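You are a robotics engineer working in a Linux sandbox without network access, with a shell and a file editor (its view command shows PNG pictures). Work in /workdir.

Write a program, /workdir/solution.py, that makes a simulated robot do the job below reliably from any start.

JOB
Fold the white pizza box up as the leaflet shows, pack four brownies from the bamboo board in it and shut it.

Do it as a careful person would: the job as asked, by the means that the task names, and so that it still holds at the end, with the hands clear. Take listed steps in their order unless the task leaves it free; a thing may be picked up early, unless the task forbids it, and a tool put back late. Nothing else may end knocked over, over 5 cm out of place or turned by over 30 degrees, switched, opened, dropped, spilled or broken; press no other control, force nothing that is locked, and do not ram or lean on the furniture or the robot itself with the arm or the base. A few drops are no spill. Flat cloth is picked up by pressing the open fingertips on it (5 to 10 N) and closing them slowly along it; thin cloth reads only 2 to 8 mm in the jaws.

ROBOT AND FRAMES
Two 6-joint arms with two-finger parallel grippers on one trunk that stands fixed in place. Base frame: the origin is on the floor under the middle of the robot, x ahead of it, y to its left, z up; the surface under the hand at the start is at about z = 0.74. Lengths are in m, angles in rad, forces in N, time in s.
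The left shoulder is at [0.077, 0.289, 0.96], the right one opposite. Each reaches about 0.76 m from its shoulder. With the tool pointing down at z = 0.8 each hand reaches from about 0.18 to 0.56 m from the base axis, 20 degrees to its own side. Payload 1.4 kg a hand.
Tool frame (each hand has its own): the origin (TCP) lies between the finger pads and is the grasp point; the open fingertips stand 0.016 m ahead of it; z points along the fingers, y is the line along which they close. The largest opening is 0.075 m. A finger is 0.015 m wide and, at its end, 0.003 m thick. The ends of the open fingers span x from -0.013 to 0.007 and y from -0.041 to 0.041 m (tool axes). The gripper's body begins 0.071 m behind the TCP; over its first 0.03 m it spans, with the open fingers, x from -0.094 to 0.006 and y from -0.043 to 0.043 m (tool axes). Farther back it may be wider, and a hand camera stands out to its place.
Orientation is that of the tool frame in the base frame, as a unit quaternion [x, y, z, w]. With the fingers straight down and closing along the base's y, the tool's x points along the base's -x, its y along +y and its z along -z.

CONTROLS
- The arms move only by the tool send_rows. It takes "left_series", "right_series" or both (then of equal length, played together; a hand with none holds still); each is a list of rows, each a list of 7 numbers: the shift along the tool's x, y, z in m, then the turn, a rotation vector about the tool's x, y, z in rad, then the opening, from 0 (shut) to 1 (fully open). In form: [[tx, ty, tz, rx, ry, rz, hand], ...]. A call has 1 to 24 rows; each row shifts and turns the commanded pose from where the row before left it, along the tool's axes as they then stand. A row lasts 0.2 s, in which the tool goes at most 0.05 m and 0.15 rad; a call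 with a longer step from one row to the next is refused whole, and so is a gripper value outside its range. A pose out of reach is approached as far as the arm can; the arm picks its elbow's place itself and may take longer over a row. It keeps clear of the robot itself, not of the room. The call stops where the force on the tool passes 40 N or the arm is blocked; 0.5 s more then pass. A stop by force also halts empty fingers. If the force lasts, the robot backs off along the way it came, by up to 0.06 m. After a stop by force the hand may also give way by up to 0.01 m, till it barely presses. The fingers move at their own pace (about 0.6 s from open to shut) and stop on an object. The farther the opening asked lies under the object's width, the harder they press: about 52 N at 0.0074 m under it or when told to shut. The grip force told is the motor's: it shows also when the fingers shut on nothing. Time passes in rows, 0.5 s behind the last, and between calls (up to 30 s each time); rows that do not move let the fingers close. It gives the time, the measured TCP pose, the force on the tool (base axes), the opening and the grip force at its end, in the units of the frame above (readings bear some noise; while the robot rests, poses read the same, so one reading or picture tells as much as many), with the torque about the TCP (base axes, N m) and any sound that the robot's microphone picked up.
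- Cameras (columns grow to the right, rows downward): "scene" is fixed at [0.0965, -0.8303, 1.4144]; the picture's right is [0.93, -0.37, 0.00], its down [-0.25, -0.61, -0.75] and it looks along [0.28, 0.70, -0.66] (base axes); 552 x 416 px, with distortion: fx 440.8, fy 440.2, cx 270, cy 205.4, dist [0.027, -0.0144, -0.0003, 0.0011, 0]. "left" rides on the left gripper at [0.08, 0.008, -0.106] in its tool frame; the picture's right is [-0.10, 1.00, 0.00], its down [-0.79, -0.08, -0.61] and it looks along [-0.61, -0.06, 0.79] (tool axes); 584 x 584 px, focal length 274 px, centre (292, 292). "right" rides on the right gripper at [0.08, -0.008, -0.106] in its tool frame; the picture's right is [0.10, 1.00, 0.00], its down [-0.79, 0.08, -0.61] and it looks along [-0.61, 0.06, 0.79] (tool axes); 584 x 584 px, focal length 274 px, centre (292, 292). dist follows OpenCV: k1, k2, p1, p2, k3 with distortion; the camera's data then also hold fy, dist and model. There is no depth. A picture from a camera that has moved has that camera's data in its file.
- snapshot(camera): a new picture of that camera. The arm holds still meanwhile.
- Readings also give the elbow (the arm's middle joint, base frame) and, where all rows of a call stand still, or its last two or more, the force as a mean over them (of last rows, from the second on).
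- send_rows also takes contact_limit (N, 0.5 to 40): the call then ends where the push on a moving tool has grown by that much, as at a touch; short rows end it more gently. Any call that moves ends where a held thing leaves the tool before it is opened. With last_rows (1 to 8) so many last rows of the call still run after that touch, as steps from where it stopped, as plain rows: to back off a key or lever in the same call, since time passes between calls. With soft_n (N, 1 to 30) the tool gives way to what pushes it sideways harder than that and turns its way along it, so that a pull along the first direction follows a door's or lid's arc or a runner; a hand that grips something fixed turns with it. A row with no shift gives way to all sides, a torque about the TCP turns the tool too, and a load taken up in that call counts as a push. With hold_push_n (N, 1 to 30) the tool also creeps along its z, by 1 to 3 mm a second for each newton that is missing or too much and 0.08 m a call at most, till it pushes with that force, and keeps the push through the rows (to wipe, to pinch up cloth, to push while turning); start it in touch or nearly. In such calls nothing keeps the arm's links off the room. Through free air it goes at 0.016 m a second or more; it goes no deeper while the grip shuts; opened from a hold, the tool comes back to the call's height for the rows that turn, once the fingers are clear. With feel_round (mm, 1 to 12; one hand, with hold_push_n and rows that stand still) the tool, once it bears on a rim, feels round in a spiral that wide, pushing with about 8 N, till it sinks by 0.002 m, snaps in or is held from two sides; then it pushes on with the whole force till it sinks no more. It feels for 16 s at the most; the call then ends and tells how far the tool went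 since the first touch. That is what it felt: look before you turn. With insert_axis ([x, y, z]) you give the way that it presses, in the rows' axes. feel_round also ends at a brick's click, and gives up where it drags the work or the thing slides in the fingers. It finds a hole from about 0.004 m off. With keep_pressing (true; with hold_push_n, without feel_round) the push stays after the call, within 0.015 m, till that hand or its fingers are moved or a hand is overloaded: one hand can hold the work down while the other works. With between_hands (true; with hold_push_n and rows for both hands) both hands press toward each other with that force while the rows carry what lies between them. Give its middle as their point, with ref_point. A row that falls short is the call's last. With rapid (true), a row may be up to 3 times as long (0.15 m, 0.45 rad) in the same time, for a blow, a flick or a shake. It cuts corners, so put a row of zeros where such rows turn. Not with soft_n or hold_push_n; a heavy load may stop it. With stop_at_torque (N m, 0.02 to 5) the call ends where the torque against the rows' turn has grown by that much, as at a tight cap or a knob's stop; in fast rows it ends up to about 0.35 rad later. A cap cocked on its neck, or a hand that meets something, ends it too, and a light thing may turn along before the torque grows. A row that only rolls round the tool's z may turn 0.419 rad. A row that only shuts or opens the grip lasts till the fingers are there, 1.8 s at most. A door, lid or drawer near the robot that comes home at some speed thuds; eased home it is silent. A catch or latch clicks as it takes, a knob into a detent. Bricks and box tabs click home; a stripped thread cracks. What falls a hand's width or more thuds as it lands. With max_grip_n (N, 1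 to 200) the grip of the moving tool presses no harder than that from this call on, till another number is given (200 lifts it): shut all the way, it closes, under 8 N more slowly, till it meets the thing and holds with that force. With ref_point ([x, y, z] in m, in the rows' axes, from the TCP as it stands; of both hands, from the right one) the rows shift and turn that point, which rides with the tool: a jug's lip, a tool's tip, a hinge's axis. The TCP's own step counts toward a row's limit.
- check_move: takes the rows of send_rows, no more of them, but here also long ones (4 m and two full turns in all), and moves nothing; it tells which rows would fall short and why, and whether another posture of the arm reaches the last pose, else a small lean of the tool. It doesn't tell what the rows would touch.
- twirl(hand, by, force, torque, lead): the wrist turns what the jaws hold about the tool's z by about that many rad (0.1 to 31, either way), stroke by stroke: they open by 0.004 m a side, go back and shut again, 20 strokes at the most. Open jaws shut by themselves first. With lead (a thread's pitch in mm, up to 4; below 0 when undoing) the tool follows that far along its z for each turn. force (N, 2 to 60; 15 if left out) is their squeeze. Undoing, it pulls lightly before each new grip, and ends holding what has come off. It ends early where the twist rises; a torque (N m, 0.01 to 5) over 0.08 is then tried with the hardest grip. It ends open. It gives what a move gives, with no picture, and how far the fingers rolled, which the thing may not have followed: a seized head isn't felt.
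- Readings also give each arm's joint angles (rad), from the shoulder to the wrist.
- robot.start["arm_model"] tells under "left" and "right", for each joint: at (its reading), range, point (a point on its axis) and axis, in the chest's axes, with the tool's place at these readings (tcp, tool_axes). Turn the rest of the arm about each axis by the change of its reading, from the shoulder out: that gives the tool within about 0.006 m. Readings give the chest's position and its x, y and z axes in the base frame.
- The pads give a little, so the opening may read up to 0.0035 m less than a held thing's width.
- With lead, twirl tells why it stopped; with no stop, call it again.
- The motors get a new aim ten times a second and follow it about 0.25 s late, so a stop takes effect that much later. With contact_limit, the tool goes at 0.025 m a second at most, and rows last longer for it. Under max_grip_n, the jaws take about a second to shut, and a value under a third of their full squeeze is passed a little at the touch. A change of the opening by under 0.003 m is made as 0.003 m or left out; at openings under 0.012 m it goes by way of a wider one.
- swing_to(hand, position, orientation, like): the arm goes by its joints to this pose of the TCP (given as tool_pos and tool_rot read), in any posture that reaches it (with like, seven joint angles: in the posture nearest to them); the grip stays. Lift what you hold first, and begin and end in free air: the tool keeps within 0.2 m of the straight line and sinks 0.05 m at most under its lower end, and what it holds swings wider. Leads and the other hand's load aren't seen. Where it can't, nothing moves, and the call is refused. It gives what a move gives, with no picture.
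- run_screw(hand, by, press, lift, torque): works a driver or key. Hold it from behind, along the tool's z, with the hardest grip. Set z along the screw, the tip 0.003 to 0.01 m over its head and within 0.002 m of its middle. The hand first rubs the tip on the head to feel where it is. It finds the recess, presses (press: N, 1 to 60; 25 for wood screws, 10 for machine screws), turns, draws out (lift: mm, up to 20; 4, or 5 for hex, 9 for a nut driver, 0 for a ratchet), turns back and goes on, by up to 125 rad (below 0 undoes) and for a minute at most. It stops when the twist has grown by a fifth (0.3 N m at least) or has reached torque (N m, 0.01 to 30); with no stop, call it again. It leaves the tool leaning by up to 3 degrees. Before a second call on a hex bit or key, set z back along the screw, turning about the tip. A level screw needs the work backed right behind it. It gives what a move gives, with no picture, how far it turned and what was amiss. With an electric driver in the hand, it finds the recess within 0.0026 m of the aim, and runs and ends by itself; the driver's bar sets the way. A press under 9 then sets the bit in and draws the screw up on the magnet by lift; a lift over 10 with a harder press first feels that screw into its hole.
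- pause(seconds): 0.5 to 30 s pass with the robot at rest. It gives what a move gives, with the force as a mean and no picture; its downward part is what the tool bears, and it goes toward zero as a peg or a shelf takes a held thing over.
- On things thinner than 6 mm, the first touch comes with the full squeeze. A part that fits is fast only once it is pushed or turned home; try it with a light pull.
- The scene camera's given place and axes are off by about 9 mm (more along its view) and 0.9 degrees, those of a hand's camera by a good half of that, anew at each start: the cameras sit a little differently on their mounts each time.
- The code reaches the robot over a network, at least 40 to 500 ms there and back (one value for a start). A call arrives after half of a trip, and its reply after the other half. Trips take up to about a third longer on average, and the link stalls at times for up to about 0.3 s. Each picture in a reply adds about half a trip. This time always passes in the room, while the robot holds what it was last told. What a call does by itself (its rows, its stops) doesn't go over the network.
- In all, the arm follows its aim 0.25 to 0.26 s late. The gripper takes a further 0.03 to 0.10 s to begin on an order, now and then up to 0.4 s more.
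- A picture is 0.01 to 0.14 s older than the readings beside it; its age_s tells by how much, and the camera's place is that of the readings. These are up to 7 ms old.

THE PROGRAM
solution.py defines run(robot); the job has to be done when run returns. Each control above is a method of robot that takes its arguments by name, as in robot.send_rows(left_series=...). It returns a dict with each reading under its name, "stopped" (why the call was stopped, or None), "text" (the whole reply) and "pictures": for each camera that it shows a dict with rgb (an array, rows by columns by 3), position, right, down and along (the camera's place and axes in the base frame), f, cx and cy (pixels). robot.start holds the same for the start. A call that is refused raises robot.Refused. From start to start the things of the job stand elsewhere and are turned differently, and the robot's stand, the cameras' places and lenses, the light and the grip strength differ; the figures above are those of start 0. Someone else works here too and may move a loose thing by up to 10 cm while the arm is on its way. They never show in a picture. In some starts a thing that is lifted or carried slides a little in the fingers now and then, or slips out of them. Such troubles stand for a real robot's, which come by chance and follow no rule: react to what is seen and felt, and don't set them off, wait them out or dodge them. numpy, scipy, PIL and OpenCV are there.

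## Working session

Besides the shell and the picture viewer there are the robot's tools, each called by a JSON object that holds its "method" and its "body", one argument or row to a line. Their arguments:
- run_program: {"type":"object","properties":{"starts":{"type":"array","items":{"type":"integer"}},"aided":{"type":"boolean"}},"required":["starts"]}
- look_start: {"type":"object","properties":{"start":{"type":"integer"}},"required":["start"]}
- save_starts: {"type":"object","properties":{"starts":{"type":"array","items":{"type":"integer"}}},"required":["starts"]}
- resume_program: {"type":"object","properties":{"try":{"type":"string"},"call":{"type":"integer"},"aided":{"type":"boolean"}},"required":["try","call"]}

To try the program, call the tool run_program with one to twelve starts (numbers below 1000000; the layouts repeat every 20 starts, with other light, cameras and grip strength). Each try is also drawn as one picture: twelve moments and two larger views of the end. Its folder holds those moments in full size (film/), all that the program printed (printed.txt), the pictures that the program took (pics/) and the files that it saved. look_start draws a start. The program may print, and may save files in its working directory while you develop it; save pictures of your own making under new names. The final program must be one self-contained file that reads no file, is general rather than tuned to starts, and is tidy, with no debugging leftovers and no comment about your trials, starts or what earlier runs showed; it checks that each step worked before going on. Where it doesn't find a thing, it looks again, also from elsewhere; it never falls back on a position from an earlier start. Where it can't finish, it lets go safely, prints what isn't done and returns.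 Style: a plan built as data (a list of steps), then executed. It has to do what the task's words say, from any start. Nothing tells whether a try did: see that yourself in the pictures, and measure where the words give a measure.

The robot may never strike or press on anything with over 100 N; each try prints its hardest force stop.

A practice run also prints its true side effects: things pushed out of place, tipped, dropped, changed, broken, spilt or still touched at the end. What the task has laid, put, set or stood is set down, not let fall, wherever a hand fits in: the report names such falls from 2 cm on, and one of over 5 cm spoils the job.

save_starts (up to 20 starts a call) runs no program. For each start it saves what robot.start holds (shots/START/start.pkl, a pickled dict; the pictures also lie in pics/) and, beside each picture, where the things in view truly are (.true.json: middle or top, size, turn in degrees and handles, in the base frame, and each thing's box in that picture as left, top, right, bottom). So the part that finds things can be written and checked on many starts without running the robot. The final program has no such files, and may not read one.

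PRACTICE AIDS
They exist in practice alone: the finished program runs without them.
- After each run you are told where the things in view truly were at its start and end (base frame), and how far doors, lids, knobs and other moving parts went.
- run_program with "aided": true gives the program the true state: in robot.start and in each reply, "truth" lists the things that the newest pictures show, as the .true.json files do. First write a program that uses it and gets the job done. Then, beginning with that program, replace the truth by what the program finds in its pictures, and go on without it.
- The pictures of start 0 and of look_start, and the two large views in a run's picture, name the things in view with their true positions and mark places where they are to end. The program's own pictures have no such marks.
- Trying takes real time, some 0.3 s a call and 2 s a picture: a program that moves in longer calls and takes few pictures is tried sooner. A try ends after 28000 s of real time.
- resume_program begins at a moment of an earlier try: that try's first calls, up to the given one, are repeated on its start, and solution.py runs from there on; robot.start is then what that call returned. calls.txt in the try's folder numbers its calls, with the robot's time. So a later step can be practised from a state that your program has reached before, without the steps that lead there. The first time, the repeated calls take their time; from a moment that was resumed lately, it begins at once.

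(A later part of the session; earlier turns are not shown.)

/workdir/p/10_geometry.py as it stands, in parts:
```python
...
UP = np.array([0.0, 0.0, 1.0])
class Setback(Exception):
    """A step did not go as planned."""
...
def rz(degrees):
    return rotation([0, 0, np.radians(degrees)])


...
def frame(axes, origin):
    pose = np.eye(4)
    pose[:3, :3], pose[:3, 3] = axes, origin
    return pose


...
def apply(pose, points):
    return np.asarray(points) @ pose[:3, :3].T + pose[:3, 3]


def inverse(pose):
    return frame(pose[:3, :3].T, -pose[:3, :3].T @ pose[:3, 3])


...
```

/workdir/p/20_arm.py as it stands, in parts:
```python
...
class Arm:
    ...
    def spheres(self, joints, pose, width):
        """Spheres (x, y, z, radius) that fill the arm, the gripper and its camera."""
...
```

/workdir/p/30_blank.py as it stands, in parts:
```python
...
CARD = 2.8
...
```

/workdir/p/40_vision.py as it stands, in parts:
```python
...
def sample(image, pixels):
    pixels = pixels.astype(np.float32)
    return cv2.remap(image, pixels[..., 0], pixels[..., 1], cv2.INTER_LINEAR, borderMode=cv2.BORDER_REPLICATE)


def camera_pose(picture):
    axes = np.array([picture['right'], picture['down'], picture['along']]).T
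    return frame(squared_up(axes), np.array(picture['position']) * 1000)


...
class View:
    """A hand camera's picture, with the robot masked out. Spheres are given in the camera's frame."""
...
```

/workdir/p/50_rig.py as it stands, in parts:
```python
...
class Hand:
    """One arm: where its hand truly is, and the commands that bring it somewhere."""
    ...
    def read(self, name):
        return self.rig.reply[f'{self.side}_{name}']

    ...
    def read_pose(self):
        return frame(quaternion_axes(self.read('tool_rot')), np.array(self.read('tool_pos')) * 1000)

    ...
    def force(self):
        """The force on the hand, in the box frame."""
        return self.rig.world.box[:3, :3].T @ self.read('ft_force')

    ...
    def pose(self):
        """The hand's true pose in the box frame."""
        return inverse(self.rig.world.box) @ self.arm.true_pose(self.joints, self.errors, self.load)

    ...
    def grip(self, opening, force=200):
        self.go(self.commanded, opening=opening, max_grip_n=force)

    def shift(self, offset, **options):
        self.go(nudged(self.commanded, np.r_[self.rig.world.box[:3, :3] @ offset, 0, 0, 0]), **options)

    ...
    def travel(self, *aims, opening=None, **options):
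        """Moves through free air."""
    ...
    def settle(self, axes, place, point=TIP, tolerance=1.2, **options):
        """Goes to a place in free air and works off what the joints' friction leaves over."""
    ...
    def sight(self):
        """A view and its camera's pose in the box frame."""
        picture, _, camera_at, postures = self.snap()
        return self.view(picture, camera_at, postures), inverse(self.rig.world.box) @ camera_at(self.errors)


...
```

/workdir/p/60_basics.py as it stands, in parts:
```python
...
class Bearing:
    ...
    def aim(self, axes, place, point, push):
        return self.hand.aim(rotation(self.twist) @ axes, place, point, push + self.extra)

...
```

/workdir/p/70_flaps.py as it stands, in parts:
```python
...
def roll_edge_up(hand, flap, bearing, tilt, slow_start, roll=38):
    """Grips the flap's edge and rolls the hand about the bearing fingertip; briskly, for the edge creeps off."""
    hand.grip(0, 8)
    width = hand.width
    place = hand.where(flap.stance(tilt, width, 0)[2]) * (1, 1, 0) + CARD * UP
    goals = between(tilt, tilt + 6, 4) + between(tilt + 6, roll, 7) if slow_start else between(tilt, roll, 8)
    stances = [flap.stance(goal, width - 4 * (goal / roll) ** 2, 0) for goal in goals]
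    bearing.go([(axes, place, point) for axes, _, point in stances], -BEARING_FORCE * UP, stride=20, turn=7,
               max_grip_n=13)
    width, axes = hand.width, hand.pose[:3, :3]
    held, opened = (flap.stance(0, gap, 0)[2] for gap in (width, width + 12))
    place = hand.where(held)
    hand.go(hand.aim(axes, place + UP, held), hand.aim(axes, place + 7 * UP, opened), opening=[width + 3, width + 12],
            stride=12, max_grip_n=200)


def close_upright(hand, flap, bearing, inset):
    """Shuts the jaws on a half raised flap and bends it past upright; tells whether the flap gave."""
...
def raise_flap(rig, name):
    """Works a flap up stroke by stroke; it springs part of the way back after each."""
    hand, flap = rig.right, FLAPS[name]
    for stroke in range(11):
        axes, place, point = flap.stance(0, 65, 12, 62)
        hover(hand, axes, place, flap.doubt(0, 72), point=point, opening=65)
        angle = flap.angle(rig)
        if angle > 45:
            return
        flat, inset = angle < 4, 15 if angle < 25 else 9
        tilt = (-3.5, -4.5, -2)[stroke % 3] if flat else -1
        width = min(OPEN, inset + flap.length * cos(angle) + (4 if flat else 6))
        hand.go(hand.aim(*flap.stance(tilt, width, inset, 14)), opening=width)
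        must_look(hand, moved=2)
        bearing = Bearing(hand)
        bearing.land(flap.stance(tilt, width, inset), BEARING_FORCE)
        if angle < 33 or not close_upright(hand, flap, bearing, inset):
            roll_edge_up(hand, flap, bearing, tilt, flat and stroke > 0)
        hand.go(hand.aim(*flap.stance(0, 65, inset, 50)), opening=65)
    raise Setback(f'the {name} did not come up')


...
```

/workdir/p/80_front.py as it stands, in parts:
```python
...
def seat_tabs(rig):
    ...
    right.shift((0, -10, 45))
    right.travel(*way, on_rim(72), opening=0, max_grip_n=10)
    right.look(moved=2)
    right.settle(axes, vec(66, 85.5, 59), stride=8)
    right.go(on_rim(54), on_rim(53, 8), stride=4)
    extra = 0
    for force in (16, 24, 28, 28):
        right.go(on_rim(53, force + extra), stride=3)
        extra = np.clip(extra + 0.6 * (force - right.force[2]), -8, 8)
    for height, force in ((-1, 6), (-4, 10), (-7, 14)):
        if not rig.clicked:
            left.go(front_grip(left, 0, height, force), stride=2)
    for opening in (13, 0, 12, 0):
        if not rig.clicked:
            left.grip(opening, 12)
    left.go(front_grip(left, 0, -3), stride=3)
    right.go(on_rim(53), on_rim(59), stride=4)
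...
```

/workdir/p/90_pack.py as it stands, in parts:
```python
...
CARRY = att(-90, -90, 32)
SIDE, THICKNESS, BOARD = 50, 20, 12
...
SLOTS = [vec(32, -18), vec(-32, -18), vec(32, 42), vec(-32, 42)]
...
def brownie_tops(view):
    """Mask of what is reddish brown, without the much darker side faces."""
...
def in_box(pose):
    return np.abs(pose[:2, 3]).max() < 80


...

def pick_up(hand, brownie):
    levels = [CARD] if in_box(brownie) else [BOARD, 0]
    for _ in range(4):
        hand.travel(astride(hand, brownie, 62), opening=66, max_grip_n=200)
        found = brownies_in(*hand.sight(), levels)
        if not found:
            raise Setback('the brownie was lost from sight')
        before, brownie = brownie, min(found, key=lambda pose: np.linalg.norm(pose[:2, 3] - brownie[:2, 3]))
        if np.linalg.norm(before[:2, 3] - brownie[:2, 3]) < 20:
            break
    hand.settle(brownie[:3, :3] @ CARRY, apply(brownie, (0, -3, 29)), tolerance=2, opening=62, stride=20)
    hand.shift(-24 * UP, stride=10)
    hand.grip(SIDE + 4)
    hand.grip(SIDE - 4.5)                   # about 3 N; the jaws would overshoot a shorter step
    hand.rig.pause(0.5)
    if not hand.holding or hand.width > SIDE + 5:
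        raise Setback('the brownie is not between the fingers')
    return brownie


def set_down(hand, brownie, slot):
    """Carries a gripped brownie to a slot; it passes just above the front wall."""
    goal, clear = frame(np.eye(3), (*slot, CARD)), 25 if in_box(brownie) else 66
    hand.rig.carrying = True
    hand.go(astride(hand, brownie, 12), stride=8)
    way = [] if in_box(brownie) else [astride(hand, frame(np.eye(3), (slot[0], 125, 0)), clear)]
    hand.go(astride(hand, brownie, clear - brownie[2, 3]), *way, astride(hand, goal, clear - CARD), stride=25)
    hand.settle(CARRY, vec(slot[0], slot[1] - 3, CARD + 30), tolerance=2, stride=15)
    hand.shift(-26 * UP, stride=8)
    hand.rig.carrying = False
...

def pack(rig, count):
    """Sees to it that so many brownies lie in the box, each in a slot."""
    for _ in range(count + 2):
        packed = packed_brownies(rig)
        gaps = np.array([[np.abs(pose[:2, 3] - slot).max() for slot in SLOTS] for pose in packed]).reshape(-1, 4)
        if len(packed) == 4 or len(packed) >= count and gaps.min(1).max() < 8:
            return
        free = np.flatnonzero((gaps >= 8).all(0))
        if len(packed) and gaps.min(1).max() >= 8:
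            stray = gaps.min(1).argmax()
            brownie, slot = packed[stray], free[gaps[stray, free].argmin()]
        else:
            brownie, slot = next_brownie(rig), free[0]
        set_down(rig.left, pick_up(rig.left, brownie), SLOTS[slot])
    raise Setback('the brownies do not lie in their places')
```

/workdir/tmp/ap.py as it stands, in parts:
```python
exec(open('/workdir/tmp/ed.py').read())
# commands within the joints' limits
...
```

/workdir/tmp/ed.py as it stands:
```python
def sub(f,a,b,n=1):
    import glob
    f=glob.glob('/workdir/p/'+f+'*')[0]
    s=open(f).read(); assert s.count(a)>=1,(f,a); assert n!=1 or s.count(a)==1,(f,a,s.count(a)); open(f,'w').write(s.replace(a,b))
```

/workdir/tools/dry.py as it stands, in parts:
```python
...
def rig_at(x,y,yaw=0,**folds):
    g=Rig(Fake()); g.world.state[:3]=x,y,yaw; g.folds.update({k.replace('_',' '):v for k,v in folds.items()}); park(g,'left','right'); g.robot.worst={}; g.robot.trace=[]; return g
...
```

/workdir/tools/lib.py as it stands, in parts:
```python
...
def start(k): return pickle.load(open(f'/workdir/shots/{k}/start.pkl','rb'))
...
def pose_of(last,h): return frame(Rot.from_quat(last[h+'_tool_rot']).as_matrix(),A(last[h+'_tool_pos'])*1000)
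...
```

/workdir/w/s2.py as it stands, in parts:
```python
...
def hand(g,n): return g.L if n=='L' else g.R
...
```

View /workdir/tmp/a.png

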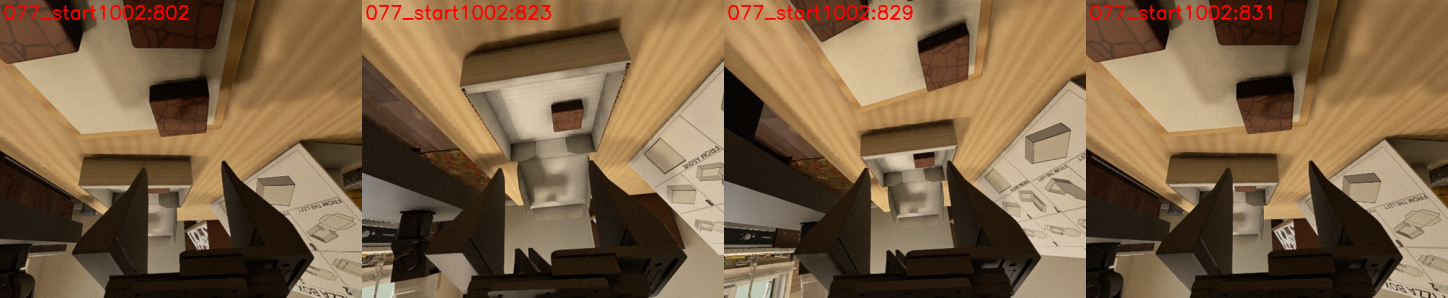

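```bash
cd /workdir; python3 - <<'E'
exec(open('/workdir/tmp/ed.py').read())
sub('90','''def pick_up(hand, brownie):
    levels = [CARD] if in_box(brownie) else [BOARD, 0]
''','''def look_closer(hand, brownie):
    """Hovers over a brownie and measures its pose anew; follows it if it has moved."""
    levels = [CARD] if in_box(brownie) else [BOARD, 0]
''')
sub('90','''        if np.linalg.norm(before[:2, 3] - brownie[:2, 3]) < 20:
            break
    hand.settle(brownie[:3, :3] @ CARRY, apply(brownie, (0, -3, 29)), tolerance=2, opening=62, stride=20)
    hand.shift(-24 * UP, stride=10)
''','''        if np.linalg.norm(before[:2, 3] - brownie[:2, 3]) < 20:
            return brownie
    raise Setback('the brownie does not stay in its place')


def lies_beneath(hand, brownie):
    """Whether a brownie's top still shows at its place, wherever the fingers do not hide it."""
    view, camera = hand.sight()
    spots = [[(u, v, THICKNESS) for u in (-16, 0, 16)] for v in (-10, 0, 10)]
    pixels = view.pixels(apply(inverse(camera) @ brownie, spots))
    return ((sample(view.clear, pixels) > 0.5) & (sample(brownie_tops(view), pixels) == 0)).sum() < 2


def pick_up(hand, brownie):
    for _ in range(3):
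        brownie = look_closer(hand, brownie)
        hand.settle(brownie[:3, :3] @ CARRY, apply(brownie, (0, -3, 29)), tolerance=2, opening=62, stride=20)
        if lies_beneath(hand, brownie):
            break
    hand.shift(-24 * UP, stride=10)
''')
sub('90','''def pack(rig, count):''','''def off_slot(brownie, slot):
    """How far a brownie is off a slot; toward the side walls and the back wall, where there is room, half counts."""
    outward = (brownie[:2, 3] - slot) * np.sign(slot)
    return np.maximum(-outward, outward * (0.5, 0.5 if slot[1] < 0 else 1)).max()


def pack(rig, count):''')
sub('90',"[[np.abs(pose[:2, 3] - slot).max() for slot in SLOTS] for pose in packed]","[[off_slot(pose, slot) for slot in SLOTS] for pose in packed]")
sub('70','''    """Grips the flap's edge and rolls the hand about the bearing fingertip; briskly, for the edge creeps off."""
    hand.grip(0, 8)
    width''','''    """Rolls the hand, which grips the flap's edge, about the bearing fingertip; briskly, for the edge creeps off."""
    width''')
sub('70','''            roll_edge_up(hand, flap, bearing, tilt, flat and stroke > 0)
''','''            hand.grip(0, 8)
            gave = not flat and hand.width < 0.65 * flap.length
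            if not (gave and close_upright(hand, flap, bearing, inset)):
                roll_edge_up(hand, flap, bearing, tilt, flat and stroke > 0)
''')
sub('80',"right.force[2]), -8, 8)","right.force[2]), -8, 4)")
E
./c; cat > tmp/t16.py <<'E'
exec(open('tools/dry.py').read())
import json
pic=start(0)['pictures']['left']; mount=inverse(pose_of(start(0),'left'))@camera_pose(pic)
g=rig_at(380,-140,0); h=g.left; b=frame(rz(3),(-40,215,12))
h.travel(h.aim(b[:3,:3]@CARRY,apply(b,(0,-3,29))),opening=62)
cam=h.read_pose@mount; sp=h.arm.spheres(h.joints,h.read_pose,62); sp[:,:3]=apply(inverse(cam),sp[:,:3])
v=View(pic,sp); C=inverse(g.world.box)@cam; Hand.sight=lambda s:(v,C)
px=v.pixels(apply(inverse(C)@b,[[(u,w,20) for u in (-16,0,16)] for w in (-10,0,10)])); print(px.reshape(3,6).round(),sample(v.clear,px),lies_beneath(h,b))
for p in ((32,-18),(42,-28),(23,-18),(32,51),(-45,42)): print(p,[round(off_slot(frame(np.eye(3),(*p,0)),s),1) for s in SLOTS])
E
python3 tmp/t16.py; for d in runs/076_*; do awk '/^== /{s=$2$3} /grip:roll_edge/{match($0,/ w[0-9]+/); printf "%s:%s ",substr(s,1,12),substr($0,RSTART+2,RLENGTH-2)}' $d/log.txt; done | tr ' ' '\n' | sort -t: -k1,1 -k2n | awk -F: '{if(c[$1]++<7)a[$1]=a[$1]" "$2} END{for(k in a)print k,c[k],a[k]}'
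```

```text
unused run
undefined set() 1851 lines
[[262. 258. 290. 256. 319. 253.]
 [258. 250. 288. 247. 319. 244.]
 [254. 240. 286. 237. 319. 234.]] [[1. 1. 1.]
 [1. 1. 1.]
 [1. 1. 1.]] False
(32, -18) [np.float64(-0.0), np.float64(64.0), np.float64(60.0), np.float64(64.0)]
(42, -28) [np.float64(5.0), np.float64(74.0), np.float64(70.0), np.float64(74.0)]
(23, -18) [np.float64(9.0), np.float64(55.0), np.float64(60.0), np.float64(60.0)]
(32, 51) [np.float64(69.0), np.float64(69.0), np.float64(9.0), np.float64(64.0)]
(-45, 42) [np.float64(77.0), np.float64(60.0), np.float64(77.0), np.float64(6.5)]
crease_wingn 38  39 41 41 41 42 42 43
crease_wingf 26  36 37 39 39 39 39 41
raise_wallne 28  5 44 44 45 46 46 46
crease_flap@ 19  18 33 36 36 36 38 38
raise_wallfa 25  26 37 44 46 47 47 47
curl_inner_w 33  34 48 48 48 49 49 50
```

{"method": "run_program", "body": {
  "starts": [1001,1012,1013,1014,1015,1016,1017,1018,1019,1020,1021,1022]
}}

```text
start 1001: the program ran to its end; ended at 1406 s after 860 calls; force stops 0; side effects: none; picture: runs/080_start1001/film.png
truly, at the start (base frame, m): white pizza box middle [0.383, -0.185, 0.741], turned -172.0 degrees; brownie middle [0.425, 0.077, 0.762], turned -86.0 degrees; white pizza box inside top [0.383, -0.187, 0.743], turned -172.0 degrees; brownie middle [0.338, 0.162, 0.762], turned -84.0 degrees; brownie middle [0.423, 0.163, 0.762], turned -93.0 degrees; brownie middle [0.339, 0.077, 0.762], turned -91.0 degrees; bamboo board middle [0.381, 0.12, 0.746], turned -88.0 degrees; white pizza box right front ear middle [0.257, -0.085, 0.741], turned to -0.0 degrees (shut 90.0, open 0.0); white pizza box inner wall middle [0.359, -0.017, 0.741], turned to 0.0 degrees (shut 90.0, open 0.0); white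 pizza box right side middle [0.274, -0.201, 0.741], turned to 0.0 degrees (shut 90.0, open 0.0); white pizza box front wall middle [0.367, -0.071, 0.741], turned to -0.0 degrees (shut 90.0, open 0.0); white pizza box wall top middle [0.363, -0.043, 0.741], turned to -0.0 degrees (shut 90.0, open 0.0); white pizza box left front ear middle [0.476, -0.053, 0.741], turned to -0.0 degrees (shut 90.0, open 0.0); white pizza box right back ear middle [0.29, -0.315, 0.741], turned to 0.0 degrees (shut 90.0, open 0.0); white pizza box left side middle [0.493, -0.169, 0.741], turned to 0.0 degrees (shut 90.0, open 0.0); white pizza box back wall middle [0.4, -0.3, 0.741], turned to -0.0 degrees (shut 90.0, open 0.0)
truly, at the end (base frame, m): bamboo board middle [0.381, 0.12, 0.746], turned -88.0 degrees; white pizza box right back ear middle [0.334, -0.231, 0.766], turned to 90.8 degrees (shut 90.0, open 0.0); white pizza box back wall middle [0.394, -0.234, 0.766], turned to 88.2 degrees (shut 90.0, open 0.0); white pizza box wall top middle [0.388, -0.053, 0.79], turned to 75.5 degrees (shut 90.0, open 0.0); white pizza box right lid wing middle [0.308, -0.147, 0.772], turned to 87.6 degrees (shut 90.0, open 0.0); white pizza box lid middle [0.391, -0.148, 0.79], turned to 91.4 degrees (shut 90.0, open 0.0); white pizza box right side middle [0.304, -0.144, 0.766], turned to 89.1 degrees (shut 90.0, open 0.0); white pizza box front wall middle [0.388, -0.05, 0.766], turned to 89.6 degrees (shut 90.0, open 0.0); white pizza box inner wall middle [0.388, -0.057, 0.768], turned to 103.4 degrees (shut 90.0, open 0.0); white pizza box lid flap middle [0.388, -0.061, 0.771], turned to 88.4 degrees (shut 90.0, open 0.0); white pizza box left lid wing middle [0.473, -0.142, 0.772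], turned to 87.6 degrees (shut 90.0, open 0.0); white pizza box left side middle [0.477, -0.139, 0.766], turned to 89.1 degrees (shut 90.0, open 0.0)
truly, parts that move: white pizza box right front ear turns from 90 (shut) to 0 (open) degrees: -0 at the start, -0 to 172 on the way, 89.6 at the end; white pizza box inner wall turns from 90 (shut) to 0 (open) degrees: 0 at the start, 0 to 143.4 on the way, 103.4 at the end; white pizza box right side turns from 90 (shut) to 0 (open) degrees: 0 at the start, 0 to 103.2 on the way, 89.1 at the end; white pizza box front wall turns from 90 (shut) to 0 (open) degrees: -0 at the start, -0.3 to 109.2 on the way, 89.6 at the end; white pizza box wall top turns from 90 (shut) to 0 (open) degrees: -0 at the start, -0 to 80.2 on the way, 75.5 at the end; white pizza box left front ear turns from 90 (shut) to 0 (open) degrees: -0 at the start, -0 to 172 on the way, 89.6 at the end; white pizza box right back ear turns from 90 (shut) to 0 (open) degrees: 0 at the start, 0 to 172 on the way, 90.8 at the end; white pizza box left side turns from 90 (shut) to 0 (open) degrees: 0 at the start, 0 to 105 on the way, 89.1 at the end
Could not pack brownie 3: the brownie has slipped from the fingers.
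The box is folded, packed and shut.

start 1012: the program ran to its end; ended at 1655 s after 796 calls; force stops 1, the hardest at 50 N; side effects: none; picture: runs/080_start1012/film.png
truly, at the start (base frame, m): white pizza box middle [0.403, -0.195, 0.741], turned -173.0 degrees; brownie middle [0.321, 0.094, 0.762], turned -97.0 degrees; white pizza box inside top [0.403, -0.196, 0.743], turned -173.0 degrees; brownie middle [0.414, 0.171, 0.762], turned -99.0 degrees; brownie middle [0.407, 0.086, 0.762], turned -92.0 degrees; brownie middle [0.33, 0.179, 0.762], turned -90.0 degrees; bamboo board middle [0.368, 0.133, 0.746], turned -94.0 degrees; white pizza box right front ear middle [0.278, -0.092, 0.741], turned to -0.0 degrees (shut 90.0, open 0.0); white pizza box right side middle [0.293, -0.209, 0.741], turned to 0.0 degrees (shut 90.0, open 0.0); white pizza box front wall middle [0.388, -0.08, 0.741], turned to -0.0 degrees (shut 90.0, open 0.0); white pizza box wall top middle [0.385, -0.053, 0.741], turned to -0.0 degrees (shut 90.0, open 0.0); white pizza box inner wall middle [0.381, -0.026, 0.741], turned to 0.0 degrees (shut 90.0, open 0.0); white pizza box right back ear middle [0.308, -0.323, 0.741], turned to 0.0 degrees (shut 90.0, open 0.0); white pizza box back wall middle [0.417, -0.309, 0.741], turned to -0.0 degrees (shut 90.0, open 0.0); white pizza box left front ear middle [0.497, -0.064, 0.741], turned to -0.0 degrees (shut 90.0, open 0.0); white pizza box left side middle [0.512, -0.181, 0.741], turned to 0.0 degrees (shut 90.0, open 0.0)
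truly, at the end (base frame, m): bamboo board middle [0.368, 0.133, 0.746], turned -94.0 degrees; white pizza box right back ear middle [0.326, -0.225, 0.766], turned to 90.3 degrees (shut 90.0, open 0.0); white pizza box back wall middle [0.386, -0.229, 0.766], turned to 88.1 degrees (shut 90.0, open 0.0); white pizza box wall top middle [0.385, -0.048, 0.79], turned to 75.0 degrees (shut 90.0, open 0.0); white pizza box front wall middle [0.385, -0.045, 0.766], turned to 89.6 degrees (shut 90.0, open 0.0); white pizza box lid middle [0.386, -0.143, 0.789], turned to 92.2 degrees (shut 90.0, open 0.0); white pizza box right lid wing middle [0.303, -0.141, 0.77], turned to 87.7 degrees (shut 90.0, open 0.0); white pizza box inner wall middle [0.385, -0.052, 0.768], turned to 103.9 degrees (shut 90.0, open 0.0); white pizza box lid flap middle [0.385, -0.056, 0.769], turned to 87.6 degrees (shut 90.0, open 0.0); white pizza box right side middle [0.299, -0.137, 0.766], turned to 89.2 degrees (shut 90.0, open 0.0); white pizza box left lid wing middle [0.467, -0.139, 0.77], turned to 90.3 degrees (shut 90.0, open 0.0); white pizza box left side middle [0.472, -0.136, 0.766], turned to 89.2 degrees (shut 90.0, open 0.0)
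truly, parts that move: white pizza box right front ear turns from 90 (shut) to 0 (open) degrees: -0 at the start, -0 to 172 on the way, 89.6 at the end; white pizza box right side turns from 90 (shut) to 0 (open) degrees: 0 at the start, 0 to 124.9 on the way, 89.2 at the end; white pizza box front wall turns from 90 (shut) to 0 (open) degrees: -0 at the start, -1 to 104.9 on the way, 89.6 at the end; white pizza box wall top turns from 90 (shut) to 0 (open) degrees: -0 at the start, -0 to 80 on the way, 75 at the end; white pizza box inner wall turns from 90 (shut) to 0 (open) degrees: 0 at the start, -0.1 to 150.3 on the way, 103.9 at the end; white pizza box right back ear turns from 90 (shut) to 0 (open) degrees: 0 at the start, 0 to 172 on the way, 90.3 at the end; white pizza box back wall turns from 90 (shut) to 0 (open) degrees: -0 at the start, -0.7 to 90.6 on the way, 88.1 at the end; white pizza box left front ear turns from 90 (shut) to 0 (open) degrees: -0 at the start, -0 to 172 on the way, 89.6 at the end
Could not crease the rim: stopped in row 8 (right hand): the force on the tool passed its limit at 50 N (the readings are from after the stop); the commanded pose is now the measured one.
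The box is folded, packed and shut.

start 1013: the program ran to its end; ended at 1387 s after 819 calls; force stops 0; side effects: none; picture: runs/080_start1013/film.png
truly, at the start (base frame, m): white pizza box middle [0.401, -0.188, 0.741], turned -175.0 degrees; brownie middle [0.423, 0.169, 0.762], turned -96.0 degrees; white pizza box inside top [0.402, -0.19, 0.743], turned -175.0 degrees; brownie middle [0.335, 0.085, 0.762], turned -94.0 degrees; brownie middle [0.421, 0.083, 0.762], turned -89.0 degrees; brownie middle [0.338, 0.17, 0.762], turned -87.0 degrees; bamboo board middle [0.38, 0.127, 0.746], turned -91.0 degrees; white pizza box right side middle [0.291, -0.197, 0.741], turned to 0.0 degrees (shut 90.0, open 0.0); white pizza box front wall middle [0.392, -0.073, 0.741], turned to -0.0 degrees (shut 90.0, open 0.0); white pizza box right front ear middle [0.282, -0.08, 0.741], turned to -0.0 degrees (shut 90.0, open 0.0); white pizza box wall top middle [0.39, -0.045, 0.741], turned to -0.0 degrees (shut 90.0, open 0.0); white pizza box inner wall middle [0.388, -0.018, 0.741], turned to 0.0 degrees (shut 90.0, open 0.0); white pizza box left side middle [0.512, -0.179, 0.741], turned to 0.0 degrees (shut 90.0, open 0.0); white pizza box back wall middle [0.411, -0.303, 0.741], turned to -0.0 degrees (shut 90.0, open 0.0); white pizza box right back ear middle [0.301, -0.312, 0.741], turned to 0.0 degrees (shut 90.0, open 0.0); white pizza box left front ear middle [0.502, -0.062, 0.741], turned to -0.0 degrees (shut 90.0, open 0.0)
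truly, at the end (base frame, m): bamboo board middle [0.38, 0.127, 0.746], turned -91.0 degrees; white pizza box right back ear middle [0.319, -0.228, 0.766], turned to 91.7 degrees (shut 90.0, open 0.0); white pizza box back wall middle [0.379, -0.232, 0.766], turned to 88.7 degrees (shut 90.0, open 0.0); white pizza box wall top middle [0.375, -0.051, 0.79], turned to 75.4 degrees (shut 90.0, open 0.0); white pizza box front wall middle [0.375, -0.048, 0.766], turned to 89.6 degrees (shut 90.0, open 0.0); white pizza box lid middle [0.377, -0.146, 0.789], turned to 91.8 degrees (shut 90.0, open 0.0); white pizza box inner wall middle [0.375, -0.055, 0.768], turned to 103.4 degrees (shut 90.0, open 0.0); white pizza box right lid wing middle [0.294, -0.145, 0.77], turned to 87.7 degrees (shut 90.0, open 0.0); white pizza box lid flap middle [0.375, -0.059, 0.768], turned to 88.1 degrees (shut 90.0, open 0.0); white pizza box right side middle [0.29, -0.142, 0.766], turned to 89.2 degrees (shut 90.0, open 0.0); white pizza box left lid wing middle [0.46, -0.141, 0.77], turned to 87.7 degrees (shut 90.0, open 0.0); white pizza box left side middle [0.464, -0.138, 0.766], turned to 89.2 degrees (shut 90.0, open 0.0)
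truly, parts that move: white pizza box right side turns from 90 (shut) to 0 (open) degrees: 0 at the start, 0 to 104 on the way, 89.2 at the end; white pizza box front wall turns from 90 (shut) to 0 (open) degrees: -0 at the start, -0.1 to 106.5 on the way, 89.6 at the end; white pizza box right front ear turns from 90 (shut) to 0 (open) degrees: -0 at the start, -0 to 172 on the way, 89.6 at the end; white pizza box wall top turns from 90 (shut) to 0 (open) degrees: -0 at the start, -0 to 80.2 on the way, 75.4 at the end; white pizza box inner wall turns from 90 (shut) to 0 (open) degrees: 0 at the start, -0.1 to 143.5 on the way, 103.4 at the end; white pizza box left side turns from 90 (shut) to 0 (open) degrees: 0 at the start, 0 to 104.4 on the way, 89.2 at the end; white pizza box back wall turns from 90 (shut) to 0 (open) degrees: -0 at the start, -0.7 to 90.5 on the way, 88.7 at the end; white pizza box right back ear turns from 90 (shut) to 0 (open) degrees: 0 at the start, 0 to 172 on the way, 91.7 at the end
The box is folded, packed and shut.

start 1014: the program ran to its end; ended at 1444 s after 903 calls; force stops 0; side effects: none; picture: runs/080_start1014/film.png
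truly, at the start (base frame, m): white pizza box middle [0.381, -0.179, 0.741], turned -174.0 degrees; brownie middle [0.349, 0.156, 0.762], turned -83.0 degrees; white pizza box inside top [0.382, -0.181, 0.743], turned -174.0 degrees; brownie middle [0.352, 0.071, 0.762], turned -90.0 degrees; brownie middle [0.438, 0.074, 0.762], turned -85.0 degrees; brownie middle [0.434, 0.16, 0.762], turned -92.0 degrees; bamboo board middle [0.394, 0.116, 0.746], turned -87.0 degrees; white pizza box right front ear middle [0.258, -0.075, 0.741], turned to -0.0 degrees (shut 90.0, open 0.0); white pizza box right side middle [0.271, -0.192, 0.741], turned to 0.0 degrees (shut 90.0, open 0.0); white pizza box front wall middle [0.368, -0.064, 0.741], turned to -0.0 degrees (shut 90.0, open 0.0); white pizza box wall top middle [0.365, -0.037, 0.741], turned to -0.0 degrees (shut 90.0, open 0.0); white pizza box inner wall middle [0.362, -0.01, 0.741], turned to 0.0 degrees (shut 90.0, open 0.0); white pizza box right back ear middle [0.285, -0.306, 0.741], turned to 0.0 degrees (shut 90.0, open 0.0); white pizza box left front ear middle [0.478, -0.05, 0.741], turned to -0.0 degrees (shut 90.0, open 0.0); white pizza box left side middle [0.491, -0.167, 0.741], turned to 0.0 degrees (shut 90.0, open 0.0); white pizza box back wall middle [0.394, -0.295, 0.741], turned to -0.0 degrees (shut 90.0, open 0.0)
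truly, at the end (base frame, m): bamboo board middle [0.394, 0.116, 0.746], turned -87.0 degrees; white pizza box right back ear middle [0.32, -0.223, 0.766], turned to 92.1 degrees (shut 90.0, open 0.0); white pizza box back wall middle [0.38, -0.227, 0.766], turned to 89.1 degrees (shut 90.0, open 0.0); white pizza box wall top middle [0.378, -0.047, 0.79], turned to 78.0 degrees (shut 90.0, open 0.0); white pizza box front wall middle [0.378, -0.044, 0.766], turned to 89.6 degrees (shut 90.0, open 0.0); white pizza box inner wall middle [0.378, -0.051, 0.767], turned to 101.0 degrees (shut 90.0, open 0.0); white pizza box lid middle [0.379, -0.141, 0.787], turned to 92.9 degrees (shut 90.0, open 0.0); white pizza box right lid wing middle [0.296, -0.14, 0.768], turned to 87.8 degrees (shut 90.0, open 0.0); white pizza box right side middle [0.292, -0.136, 0.766], turned to 89.5 degrees (shut 90.0, open 0.0); white pizza box left lid wing middle [0.462, -0.138, 0.768], turned to 87.8 degrees (shut 90.0, open 0.0); white pizza box left side middle [0.466, -0.134, 0.766], turned to 89.5 degrees (shut 90.0, open 0.0)
truly, parts that move: white pizza box right front ear turns from 90 (shut) to 0 (open) degrees: -0 at the start, -0 to 172 on the way, 89.6 at the end; white pizza box right side turns from 90 (shut) to 0 (open) degrees: 0 at the start, 0 to 102.6 on the way, 89.5 at the end; white pizza box front wall turns from 90 (shut) to 0 (open) degrees: -0 at the start, -0.5 to 108.4 on the way, 89.6 at the end; white pizza box wall top turns from 90 (shut) to 0 (open) degrees: -0 at the start, -0 to 83 on the way, 78 at the end; white pizza box inner wall turns from 90 (shut) to 0 (open) degrees: 0 at the start, -0.1 to 138.6 on the way, 101 at the end; white pizza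 box right back ear turns from 90 (shut) to 0 (open) degrees: 0 at the start, 0 to 172 on the way, 92.1 at the end; white pizza box left front ear turns from 90 (shut) to 0 (open) degrees: -0 at the start, -0 to 172 on the way, 89.6 at the end; white pizza box left side turns from 90 (shut) to 0 (open) degrees: 0 at the start, 0 to 103.2 on the way, 89.5 at the end
The box is folded, packed and shut.

start 1015: the program ran to its end; ended at 1326 s after 817 calls; force stops 0; side effects: none; picture: runs/080_start1015/film.png
truly, at the start (base frame, m): white pizza box middle [0.387, -0.203, 0.741], turned 179.0 degrees; brownie middle [0.426, 0.182, 0.762], turned -86.0 degrees; white pizza box inside top [0.387, -0.205, 0.743], turned 179.0 degrees; brownie middle [0.353, 0.086, 0.762], turned -84.0 degrees; brownie middle [0.342, 0.17, 0.762], turned -77.0 degrees; brownie middle [0.438, 0.097, 0.762], turned -79.0 degrees; bamboo board middle [0.39, 0.134, 0.746], turned -81.0 degrees; white pizza box right side middle [0.276, -0.202, 0.741], turned to 0.0 degrees (shut 90.0, open 0.0); white pizza box right front ear middle [0.278, -0.084, 0.741], turned to -0.0 degrees (shut 90.0, open 0.0); white pizza box front wall middle [0.389, -0.087, 0.741], turned to -0.0 degrees (shut 90.0, open 0.0); white pizza box wall top middle [0.389, -0.06, 0.741], turned to -0.0 degrees (shut 90.0, open 0.0); white pizza box inner wall middle [0.389, -0.033, 0.741], turned to 0.0 degrees (shut 90.0, open 0.0); white pizza box right back ear middle [0.275, -0.317, 0.741], turned to 0.0 degrees (shut 90.0, open 0.0); white pizza box back wall middle [0.386, -0.319, 0.741], turned to -0.0 degrees (shut 90.0, open 0.0); white pizza box left side middle [0.498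, -0.204, 0.741], turned to 0.0 degrees (shut 90.0, open 0.0); white pizza box left front ear middle [0.499, -0.087, 0.741], turned to -0.0 degrees (shut 90.0, open 0.0)
truly, at the end (base frame, m): bamboo board middle [0.39, 0.134, 0.746], turned -81.0 degrees; white pizza box right back ear middle [0.325, -0.223, 0.766], turned to 91.6 degrees (shut 90.0, open 0.0); white pizza box back wall middle [0.385, -0.226, 0.766], turned to 88.8 degrees (shut 90.0, open 0.0); white pizza box wall top middle [0.382, -0.046, 0.79], turned to 77.8 degrees (shut 90.0, open 0.0); white pizza box front wall middle [0.382, -0.042, 0.766], turned to 89.6 degrees (shut 90.0, open 0.0); white pizza box inner wall middle [0.382, -0.05, 0.767], turned to 101.2 degrees (shut 90.0, open 0.0); white pizza box lid middle [0.384, -0.14, 0.787], turned to 92.7 degrees (shut 90.0, open 0.0); white pizza box right lid wing middle [0.301, -0.139, 0.768], turned to 87.8 degrees (shut 90.0, open 0.0); white pizza box right side middle [0.297, -0.136, 0.766], turned to 89.4 degrees (shut 90.0, open 0.0); white pizza box left lid wing middle [0.467, -0.136, 0.768], turned to 87.8 degrees (shut 90.0, open 0.0); white pizza box left side middle [0.47, -0.133, 0.766], turned to 89.4 degrees (shut 90.0, open 0.0)
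truly, parts that move: white pizza box right side turns from 90 (shut) to 0 (open) degrees: 0 at the start, 0 to 103.3 on the way, 89.4 at the end; white pizza box right front ear turns from 90 (shut) to 0 (open) degrees: -0 at the start, -0 to 172 on the way, 89.6 at the end; white pizza box front wall turns from 90 (shut) to 0 (open) degrees: -0 at the start, -0.1 to 108.5 on the way, 89.6 at the end; white pizza box wall top turns from 90 (shut) to 0 (open) degrees: -0 at the start, -0.7 to 83.3 on the way, 77.8 at the end; white pizza box inner wall turns from 90 (shut) to 0 (open) degrees: 0 at the start, -0.1 to 153 on the way, 101.2 at the end; white pizza box right back ear turns from 90 (shut) to 0 (open) degrees: 0 at the start, 0 to 172 on the way, 91.6 at the end; white pizza box back wall turns from 90 (shut) to 0 (open) degrees: -0 at the start, -0.5 to 90.5 on the way, 88.8 at the end; white pizza box left side turns from 90 (shut) to 0 (open) degrees: 0 at the start, 0 to 102.9 on the way, 89.4 at the end
The box is folded, packed and shut.

start 1016: the program ran to its end; ended at 1367 s after 763 calls; force stops 0; side effects: none; picture: runs/080_start1016/film.png
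truly, at the start (base frame, m): white pizza box middle [0.379, -0.194, 0.741], turned 174.0 degrees; brownie middle [0.336, 0.085, 0.762], turned -95.0 degrees; white pizza box inside top [0.378, -0.196, 0.743], turned 174.0 degrees; brownie middle [0.422, 0.08, 0.762], turned -90.0 degrees; brownie middle [0.426, 0.166, 0.762], turned -97.0 degrees; brownie middle [0.341, 0.17, 0.762], turned -88.0 degrees; white pizza box right front ear middle [0.281, -0.066, 0.741], turned to -0.0 degrees (shut 90.0, open 0.0); white pizza box right side middle [0.269, -0.183, 0.741], turned to 0.0 degrees (shut 90.0, open 0.0); bamboo board middle [0.382, 0.126, 0.746], turned -92.0 degrees; white pizza box front wall middle [0.391, -0.079, 0.741], turned to -0.0 degrees (shut 90.0, open 0.0); white pizza box wall top middle [0.394, -0.052, 0.741], turned to -0.0 degrees (shut 90.0, open 0.0); white pizza box inner wall middle [0.396, -0.025, 0.741], turned to 0.0 degrees (shut 90.0, open 0.0); white pizza box right back ear middle [0.257, -0.297, 0.741], turned to 0.0 degrees (shut 90.0, open 0.0); white pizza box back wall middle [0.367, -0.309, 0.741], turned to -0.0 degrees (shut 90.0, open 0.0); white pizza box left front ear middle [0.501, -0.089, 0.741], turned to -0.0 degrees (shut 90.0, open 0.0); white pizza box left side middle [0.489, -0.205, 0.741], turned to 0.0 degrees (shut 90.0, open 0.0)
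truly, at the end (base frame, m): bamboo board middle [0.382, 0.126, 0.746], turned -92.0 degrees; white pizza box back wall middle [0.381, -0.224, 0.766], turned to 89.8 degrees (shut 90.0, open 0.0); white pizza box wall top middle [0.377, -0.044, 0.79], turned to 76.7 degrees (shut 90.0, open 0.0); white pizza box front wall middle [0.376, -0.041, 0.766], turned to 89.6 degrees (shut 90.0, open 0.0); white pizza box inner wall middle [0.377, -0.048, 0.767], turned to 102.3 degrees (shut 90.0, open 0.0); white pizza box lid middle [0.379, -0.138, 0.786], turned to 92.4 degrees (shut 90.0, open 0.0); white pizza box right lid wing middle [0.296, -0.138, 0.767], turned to 87.8 degrees (shut 90.0, open 0.0); white pizza box right side middle [0.292, -0.135, 0.766], turned to 89.5 degrees (shut 90.0, open 0.0); white pizza box left lid wing middle [0.462, -0.133, 0.767], turned to 87.8 degrees (shut 90.0, open 0.0); white pizza box left side middle [0.466, -0.13, 0.766], turned to 89.5 degrees (shut 90.0, open 0.0); pizza box leaflet middle [0.697, -0.196, 0.873], turned -85.0 degrees
truly, parts that move: white pizza box right front ear turns from 90 (shut) to 0 (open) degrees: -0 at the start, -0 to 172 on the way, 89.6 at the end; white pizza box right side turns from 90 (shut) to 0 (open) degrees: 0 at the start, 0 to 103.8 on the way, 89.5 at the end; white pizza box front wall turns from 90 (shut) to 0 (open) degrees: -0 at the start, -0.1 to 108.3 on the way, 89.6 at the end; white pizza box wall top turns from 90 (shut) to 0 (open) degrees: -0 at the start, -0.5 to 82.2 on the way, 76.7 at the end; white pizza box inner wall turns from 90 (shut) to 0 (open) degrees: 0 at the start, 0 to 151.9 on the way, 102.3 at the end; white pizza box right back ear turns from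 90 (shut) to 0 (open) degrees: 0 at the start, 0 to 172 on the way, 93 at the end; white pizza box back wall turns from 90 (shut) to 0 (open) degrees: -0 at the start, -0.4 to 90.6 on the way, 89.8 at the end; white pizza box left front ear turns from 90 (shut) to 0 (open) degrees: -0 at the start, -0 to 172 on the way, 89.6 at the end
The box is folded, packed and shut.

start 1017: the program ran to its end; ended at 1556 s after 846 calls; force stops 0; side effects: none; picture: runs/080_start1017/film.png
truly, at the start (base frame, m): white pizza box middle [0.387, -0.186, 0.741], turned 160.0 degrees; brownie middle [0.338, 0.172, 0.762], turned -84.0 degrees; white pizza box inside top [0.387, -0.188, 0.743], turned 160.0 degrees; brownie middle [0.425, 0.089, 0.762], turned -86.0 degrees; brownie middle [0.423, 0.174, 0.762], turned -93.0 degrees; brownie middle [0.339, 0.087, 0.762], turned -91.0 degrees; bamboo board middle [0.381, 0.131, 0.746], turned -88.0 degrees; white pizza box right side middle [0.283, -0.148, 0.741], turned to 0.0 degrees (shut 90.0, open 0.0); white pizza box back wall middle [0.348, -0.295, 0.741], turned to -0.0 degrees (shut 90.0, open 0.0); white pizza box right back ear middle [0.244, -0.257, 0.741], turned to 0.0 degrees (shut 90.0, open 0.0); white pizza box front wall middle [0.427, -0.077, 0.741], turned to -0.0 degrees (shut 90.0, open 0.0); white pizza box left side middle [0.492, -0.224, 0.741], turned to 0.0 degrees (shut 90.0, open 0.0); white pizza box right front ear middle [0.323, -0.038, 0.741], turned to -0.0 degrees (shut 90.0, open 0.0); white pizza box wall top middle [0.436, -0.051, 0.741], turned to -0.0 degrees (shut 90.0, open 0.0); white pizza box left back ear middle [0.452, -0.332, 0.741], turned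 to 0.0 degrees (shut 90.0, open 0.0); white pizza box inner wall middle [0.445, -0.026, 0.741], turned to 0.0 degrees (shut 90.0, open 0.0)
truly, at the end (base frame, m): bamboo board middle [0.382, 0.131, 0.746], turned -88.0 degrees; white pizza box right back ear middle [0.322, -0.226, 0.766], turned to 91.5 degrees (shut 90.0, open 0.0); white pizza box back wall middle [0.382, -0.229, 0.766], turned to 88.6 degrees (shut 90.0, open 0.0); white pizza box wall top middle [0.379, -0.049, 0.79], turned to 75.6 degrees (shut 90.0, open 0.0); white pizza box front wall middle [0.379, -0.045, 0.766], turned to 89.6 degrees (shut 90.0, open 0.0); white pizza box lid middle [0.381, -0.143, 0.789], turned to 92.0 degrees (shut 90.0, open 0.0); white pizza box right lid wing middle [0.298, -0.142, 0.77], turned to 87.7 degrees (shut 90.0, open 0.0); white pizza box inner wall middle [0.379, -0.052, 0.768], turned to 103.2 degrees (shut 90.0, open 0.0); white pizza box lid flap middle [0.379, -0.056, 0.768], turned to 88.0 degrees (shut 90.0, open 0.0); white pizza box right side middle [0.294, -0.139, 0.766], turned to 89.2 degrees (shut 90.0, open 0.0); white pizza box left lid wing middle [0.464, -0.139, 0.77], turned to 87.7 degrees (shut 90.0, open 0.0); white pizza box left side middle [0.468, -0.136, 0.766], turned to 89.2 degrees (shut 90.0, open 0.0)
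truly, parts that move: white pizza box right side turns from 90 (shut) to 0 (open) degrees: 0 at the start, 0 to 103.4 on the way, 89.2 at the end; white pizza box back wall turns from 90 (shut) to 0 (open) degrees: -0 at the start, -0.6 to 90.6 on the way, 88.6 at the end; white pizza box right back ear turns from 90 (shut) to 0 (open) degrees: 0 at the start, 0 to 172 on the way, 91.5 at the end; white pizza box front wall turns from 90 (shut) to 0 (open) degrees: -0 at the start, -0.1 to 109.4 on the way, 89.6 at the end; white pizza box left side turns from 90 (shut) to 0 (open) degrees: 0 at the start, 0 to 104.9 on the way, 89.2 at the end; white pizza box right front ear turns from 90 (shut) to 0 (open) degrees: -0 at the start, -0 to 172 on the way, 89.6 at the end; white pizza box wall top turns from 90 (shut) to 0 (open) degrees: -0 at the start, -0 to 80.4 on the way, 75.6 at the end; white pizza box left back ear turns from 90 (shut) to 0 (open) degrees: 0 at the start, 0 to 172 on the way, 91.4 at the end
The box is folded, packed and shut.

start 1018: the program ran to its end; ended at 1588 s after 829 calls; force stops 1, the hardest at 40 N; side effects: none; picture: runs/080_start1018/film.png
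truly, at the start (base frame, m): white pizza box middle [0.387, -0.205, 0.741], turned 176.0 degrees; brownie middle [0.336, 0.072, 0.762], turned -98.0 degrees; white pizza box inside top [0.387, -0.207, 0.743], turned 176.0 degrees; brownie middle [0.429, 0.149, 0.762], turned -100.0 degrees; brownie middle [0.345, 0.157, 0.762], turned -91.0 degrees; brownie middle [0.422, 0.063, 0.762], turned -93.0 degrees; white pizza box right side middle [0.277, -0.197, 0.741], turned to 0.0 degrees (shut 90.0, open 0.0); white pizza box right front ear middle [0.286, -0.08, 0.741], turned to -0.0 degrees (shut 90.0, open 0.0); bamboo board middle [0.383, 0.111, 0.746], turned -95.0 degrees; white pizza box front wall middle [0.396, -0.09, 0.741], turned to -0.0 degrees (shut 90.0, open 0.0); white pizza box right back ear middle [0.269, -0.312, 0.741], turned to 0.0 degrees (shut 90.0, open 0.0); white pizza box wall top middle [0.398, -0.062, 0.741], turned to -0.0 degrees (shut 90.0, open 0.0); white pizza box inner wall middle [0.4, -0.035, 0.741], turned to 0.0 degrees (shut 90.0, open 0.0); white pizza box back wall middle [0.379, -0.321, 0.741], turned to -0.0 degrees (shut 90.0, open 0.0); white pizza box left side middle [0.498, -0.213, 0.741], turned to 0.0 degrees (shut 90.0, open 0.0); white pizza box left front ear middle [0.506, -0.096, 0.741], turned to -0.0 degrees (shut 90.0, open 0.0)
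truly, at the end (base frame, m): bamboo board middle [0.383, 0.11, 0.746], turned -95.0 degrees; white pizza box right back ear middle [0.334, -0.228, 0.766], turned to 90.4 degrees (shut 90.0, open 0.0); white pizza box back wall middle [0.394, -0.23, 0.766], turned to 89.2 degrees (shut 90.0, open 0.0); white pizza box wall top middle [0.389, -0.05, 0.79], turned to 78.4 degrees (shut 90.0, open 0.0); white pizza box right lid wing middle [0.309, -0.143, 0.77], turned to 87.7 degrees (shut 90.0, open 0.0); white pizza box lid middle [0.391, -0.144, 0.789], turned to 91.2 degrees (shut 90.0, open 0.0); white pizza box front wall middle [0.389, -0.047, 0.766], turned to 89.5 degrees (shut 90.0, open 0.0); white pizza box right side middle [0.304, -0.141, 0.766], turned to 89.2 degrees (shut 90.0, open 0.0); white pizza box inner wall middle [0.389, -0.054, 0.767], turned to 100.6 degrees (shut 90.0, open 0.0); white pizza box lid flap middle [0.389, -0.057, 0.769], turned to 88.9 degrees (shut 90.0, open 0.0); white pizza box left lid wing middle [0.474, -0.138, 0.77], turned to 87.7 degrees (shut 90.0, open 0.0); white pizza box left side middle [0.478, -0.136, 0.766], turned to 89.2 degrees (shut 90.0, open 0.0)
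truly, parts that move: white pizza box right side turns from 90 (shut) to 0 (open) degrees: 0 at the start, 0 to 95.4 on the way, 89.2 at the end; white pizza box right front ear turns from 90 (shut) to 0 (open) degrees: -0 at the start, -0.8 to 172 on the way, 89.6 at the end; white pizza box front wall turns from 90 (shut) to 0 (open) degrees: -0 at the start, -0.2 to 107.9 on the way, 89.5 at the end; white pizza box right back ear turns from 90 (shut) to 0 (open) degrees: 0 at the start, 0 to 172 on the way, 90.4 at the end; white pizza box wall top turns from 90 (shut) to 0 (open) degrees: -0 at the start, -0 to 82.9 on the way, 78.4 at the end; white pizza box inner wall turns from 90 (shut) to 0 (open) degrees: 0 at the start, -0.1 to 141.6 on the way, 100.6 at the end; white pizza box back wall turns from 90 (shut) to 0 (open) degrees: -0 at the start, -0.5 to 90.6 on the way, 89.2 at the end; white pizza box left side turns from 90 (shut) to 0 (open) degrees: 0 at the start, 0 to 104 on the way, 89.2 at the end
Could not raise the near side wall: stopped in row 2 (right hand): the force on the tool passed its limit at 40 N (the readings are from after the stop); the commanded pose is now the measured one.
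The box is folded, packed and shut.

start 1019: the program ran to its end; ended at 1353 s after 803 calls; force stops 0; side effects: none; picture: runs/080_start1019/film.png
truly, at the start (base frame, m): white pizza box middle [0.376, -0.186, 0.741], turned 171.0 degrees; brownie middle [0.341, 0.183, 0.762], turned -97.0 degrees; white pizza box inside top [0.376, -0.188, 0.743], turned 171.0 degrees; brownie middle [0.407, 0.082, 0.762], turned -99.0 degrees; brownie middle [0.323, 0.101, 0.762], turned -104.0 degrees; brownie middle [0.424, 0.166, 0.762], turned -106.0 degrees; white pizza box right side middle [0.267, -0.169, 0.741], turned to 0.0 degrees (shut 90.0, open 0.0); bamboo board middle [0.374, 0.133, 0.746], turned -101.0 degrees; white pizza box right front ear middle [0.285, -0.053, 0.741], turned to -0.0 degrees (shut 90.0, open 0.0); white pizza box front wall middle [0.394, -0.072, 0.741], turned to -0.0 degrees (shut 90.0, open 0.0); white pizza box right back ear middle [0.249, -0.283, 0.741], turned to 0.0 degrees (shut 90.0, open 0.0); white pizza box wall top middle [0.398, -0.045, 0.741], turned to -0.0 degrees (shut 90.0, open 0.0); white pizza box inner wall middle [0.402, -0.018, 0.741], turned to 0.0 degrees (shut 90.0, open 0.0); white pizza box back wall middle [0.358, -0.301, 0.741], turned to -0.0 degrees (shut 90.0, open 0.0); white pizza box left side middle [0.486, -0.203, 0.741], turned to 0.0 degrees (shut 90.0, open 0.0); white pizza box left front ear middle [0.504, -0.087, 0.741], turned to -0.0 degrees (shut 90.0, open 0.0)
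truly, at the end (base frame, m): bamboo board middle [0.374, 0.133, 0.746], turned -101.0 degrees; white pizza box right back ear middle [0.305, -0.231, 0.766], turned to 92.1 degrees (shut 90.0, open 0.0); white pizza box back wall middle [0.365, -0.236, 0.766], turned to 88.8 degrees (shut 90.0, open 0.0); white pizza box wall top middle [0.365, -0.056, 0.79], turned to 75.6 degrees (shut 90.0, open 0.0); white pizza box lid middle [0.365, -0.15, 0.787], turned to 93.1 degrees (shut 90.0, open 0.0); white pizza box front wall middle [0.365, -0.052, 0.766], turned to 89.6 degrees (shut 90.0, open 0.0); white pizza box right lid wing middle [0.284, -0.147, 0.768], turned to 93.0 degrees (shut 90.0, open 0.0); white pizza box inner wall middle [0.365, -0.059, 0.768], turned to 103.3 degrees (shut 90.0, open 0.0); white pizza box right side middle [0.278, -0.144, 0.766], turned to 89.5 degrees (shut 90.0, open 0.0); white pizza box left lid wing middle [0.448, -0.148, 0.768], turned to 87.8 degrees (shut 90.0, open 0.0); white pizza box left side middle [0.452, -0.144, 0.766], turned to 89.5 degrees (shut 90.0, open 0.0); pizza box leaflet middle [0.689, -0.2, 0.873], turned -95.0 degrees
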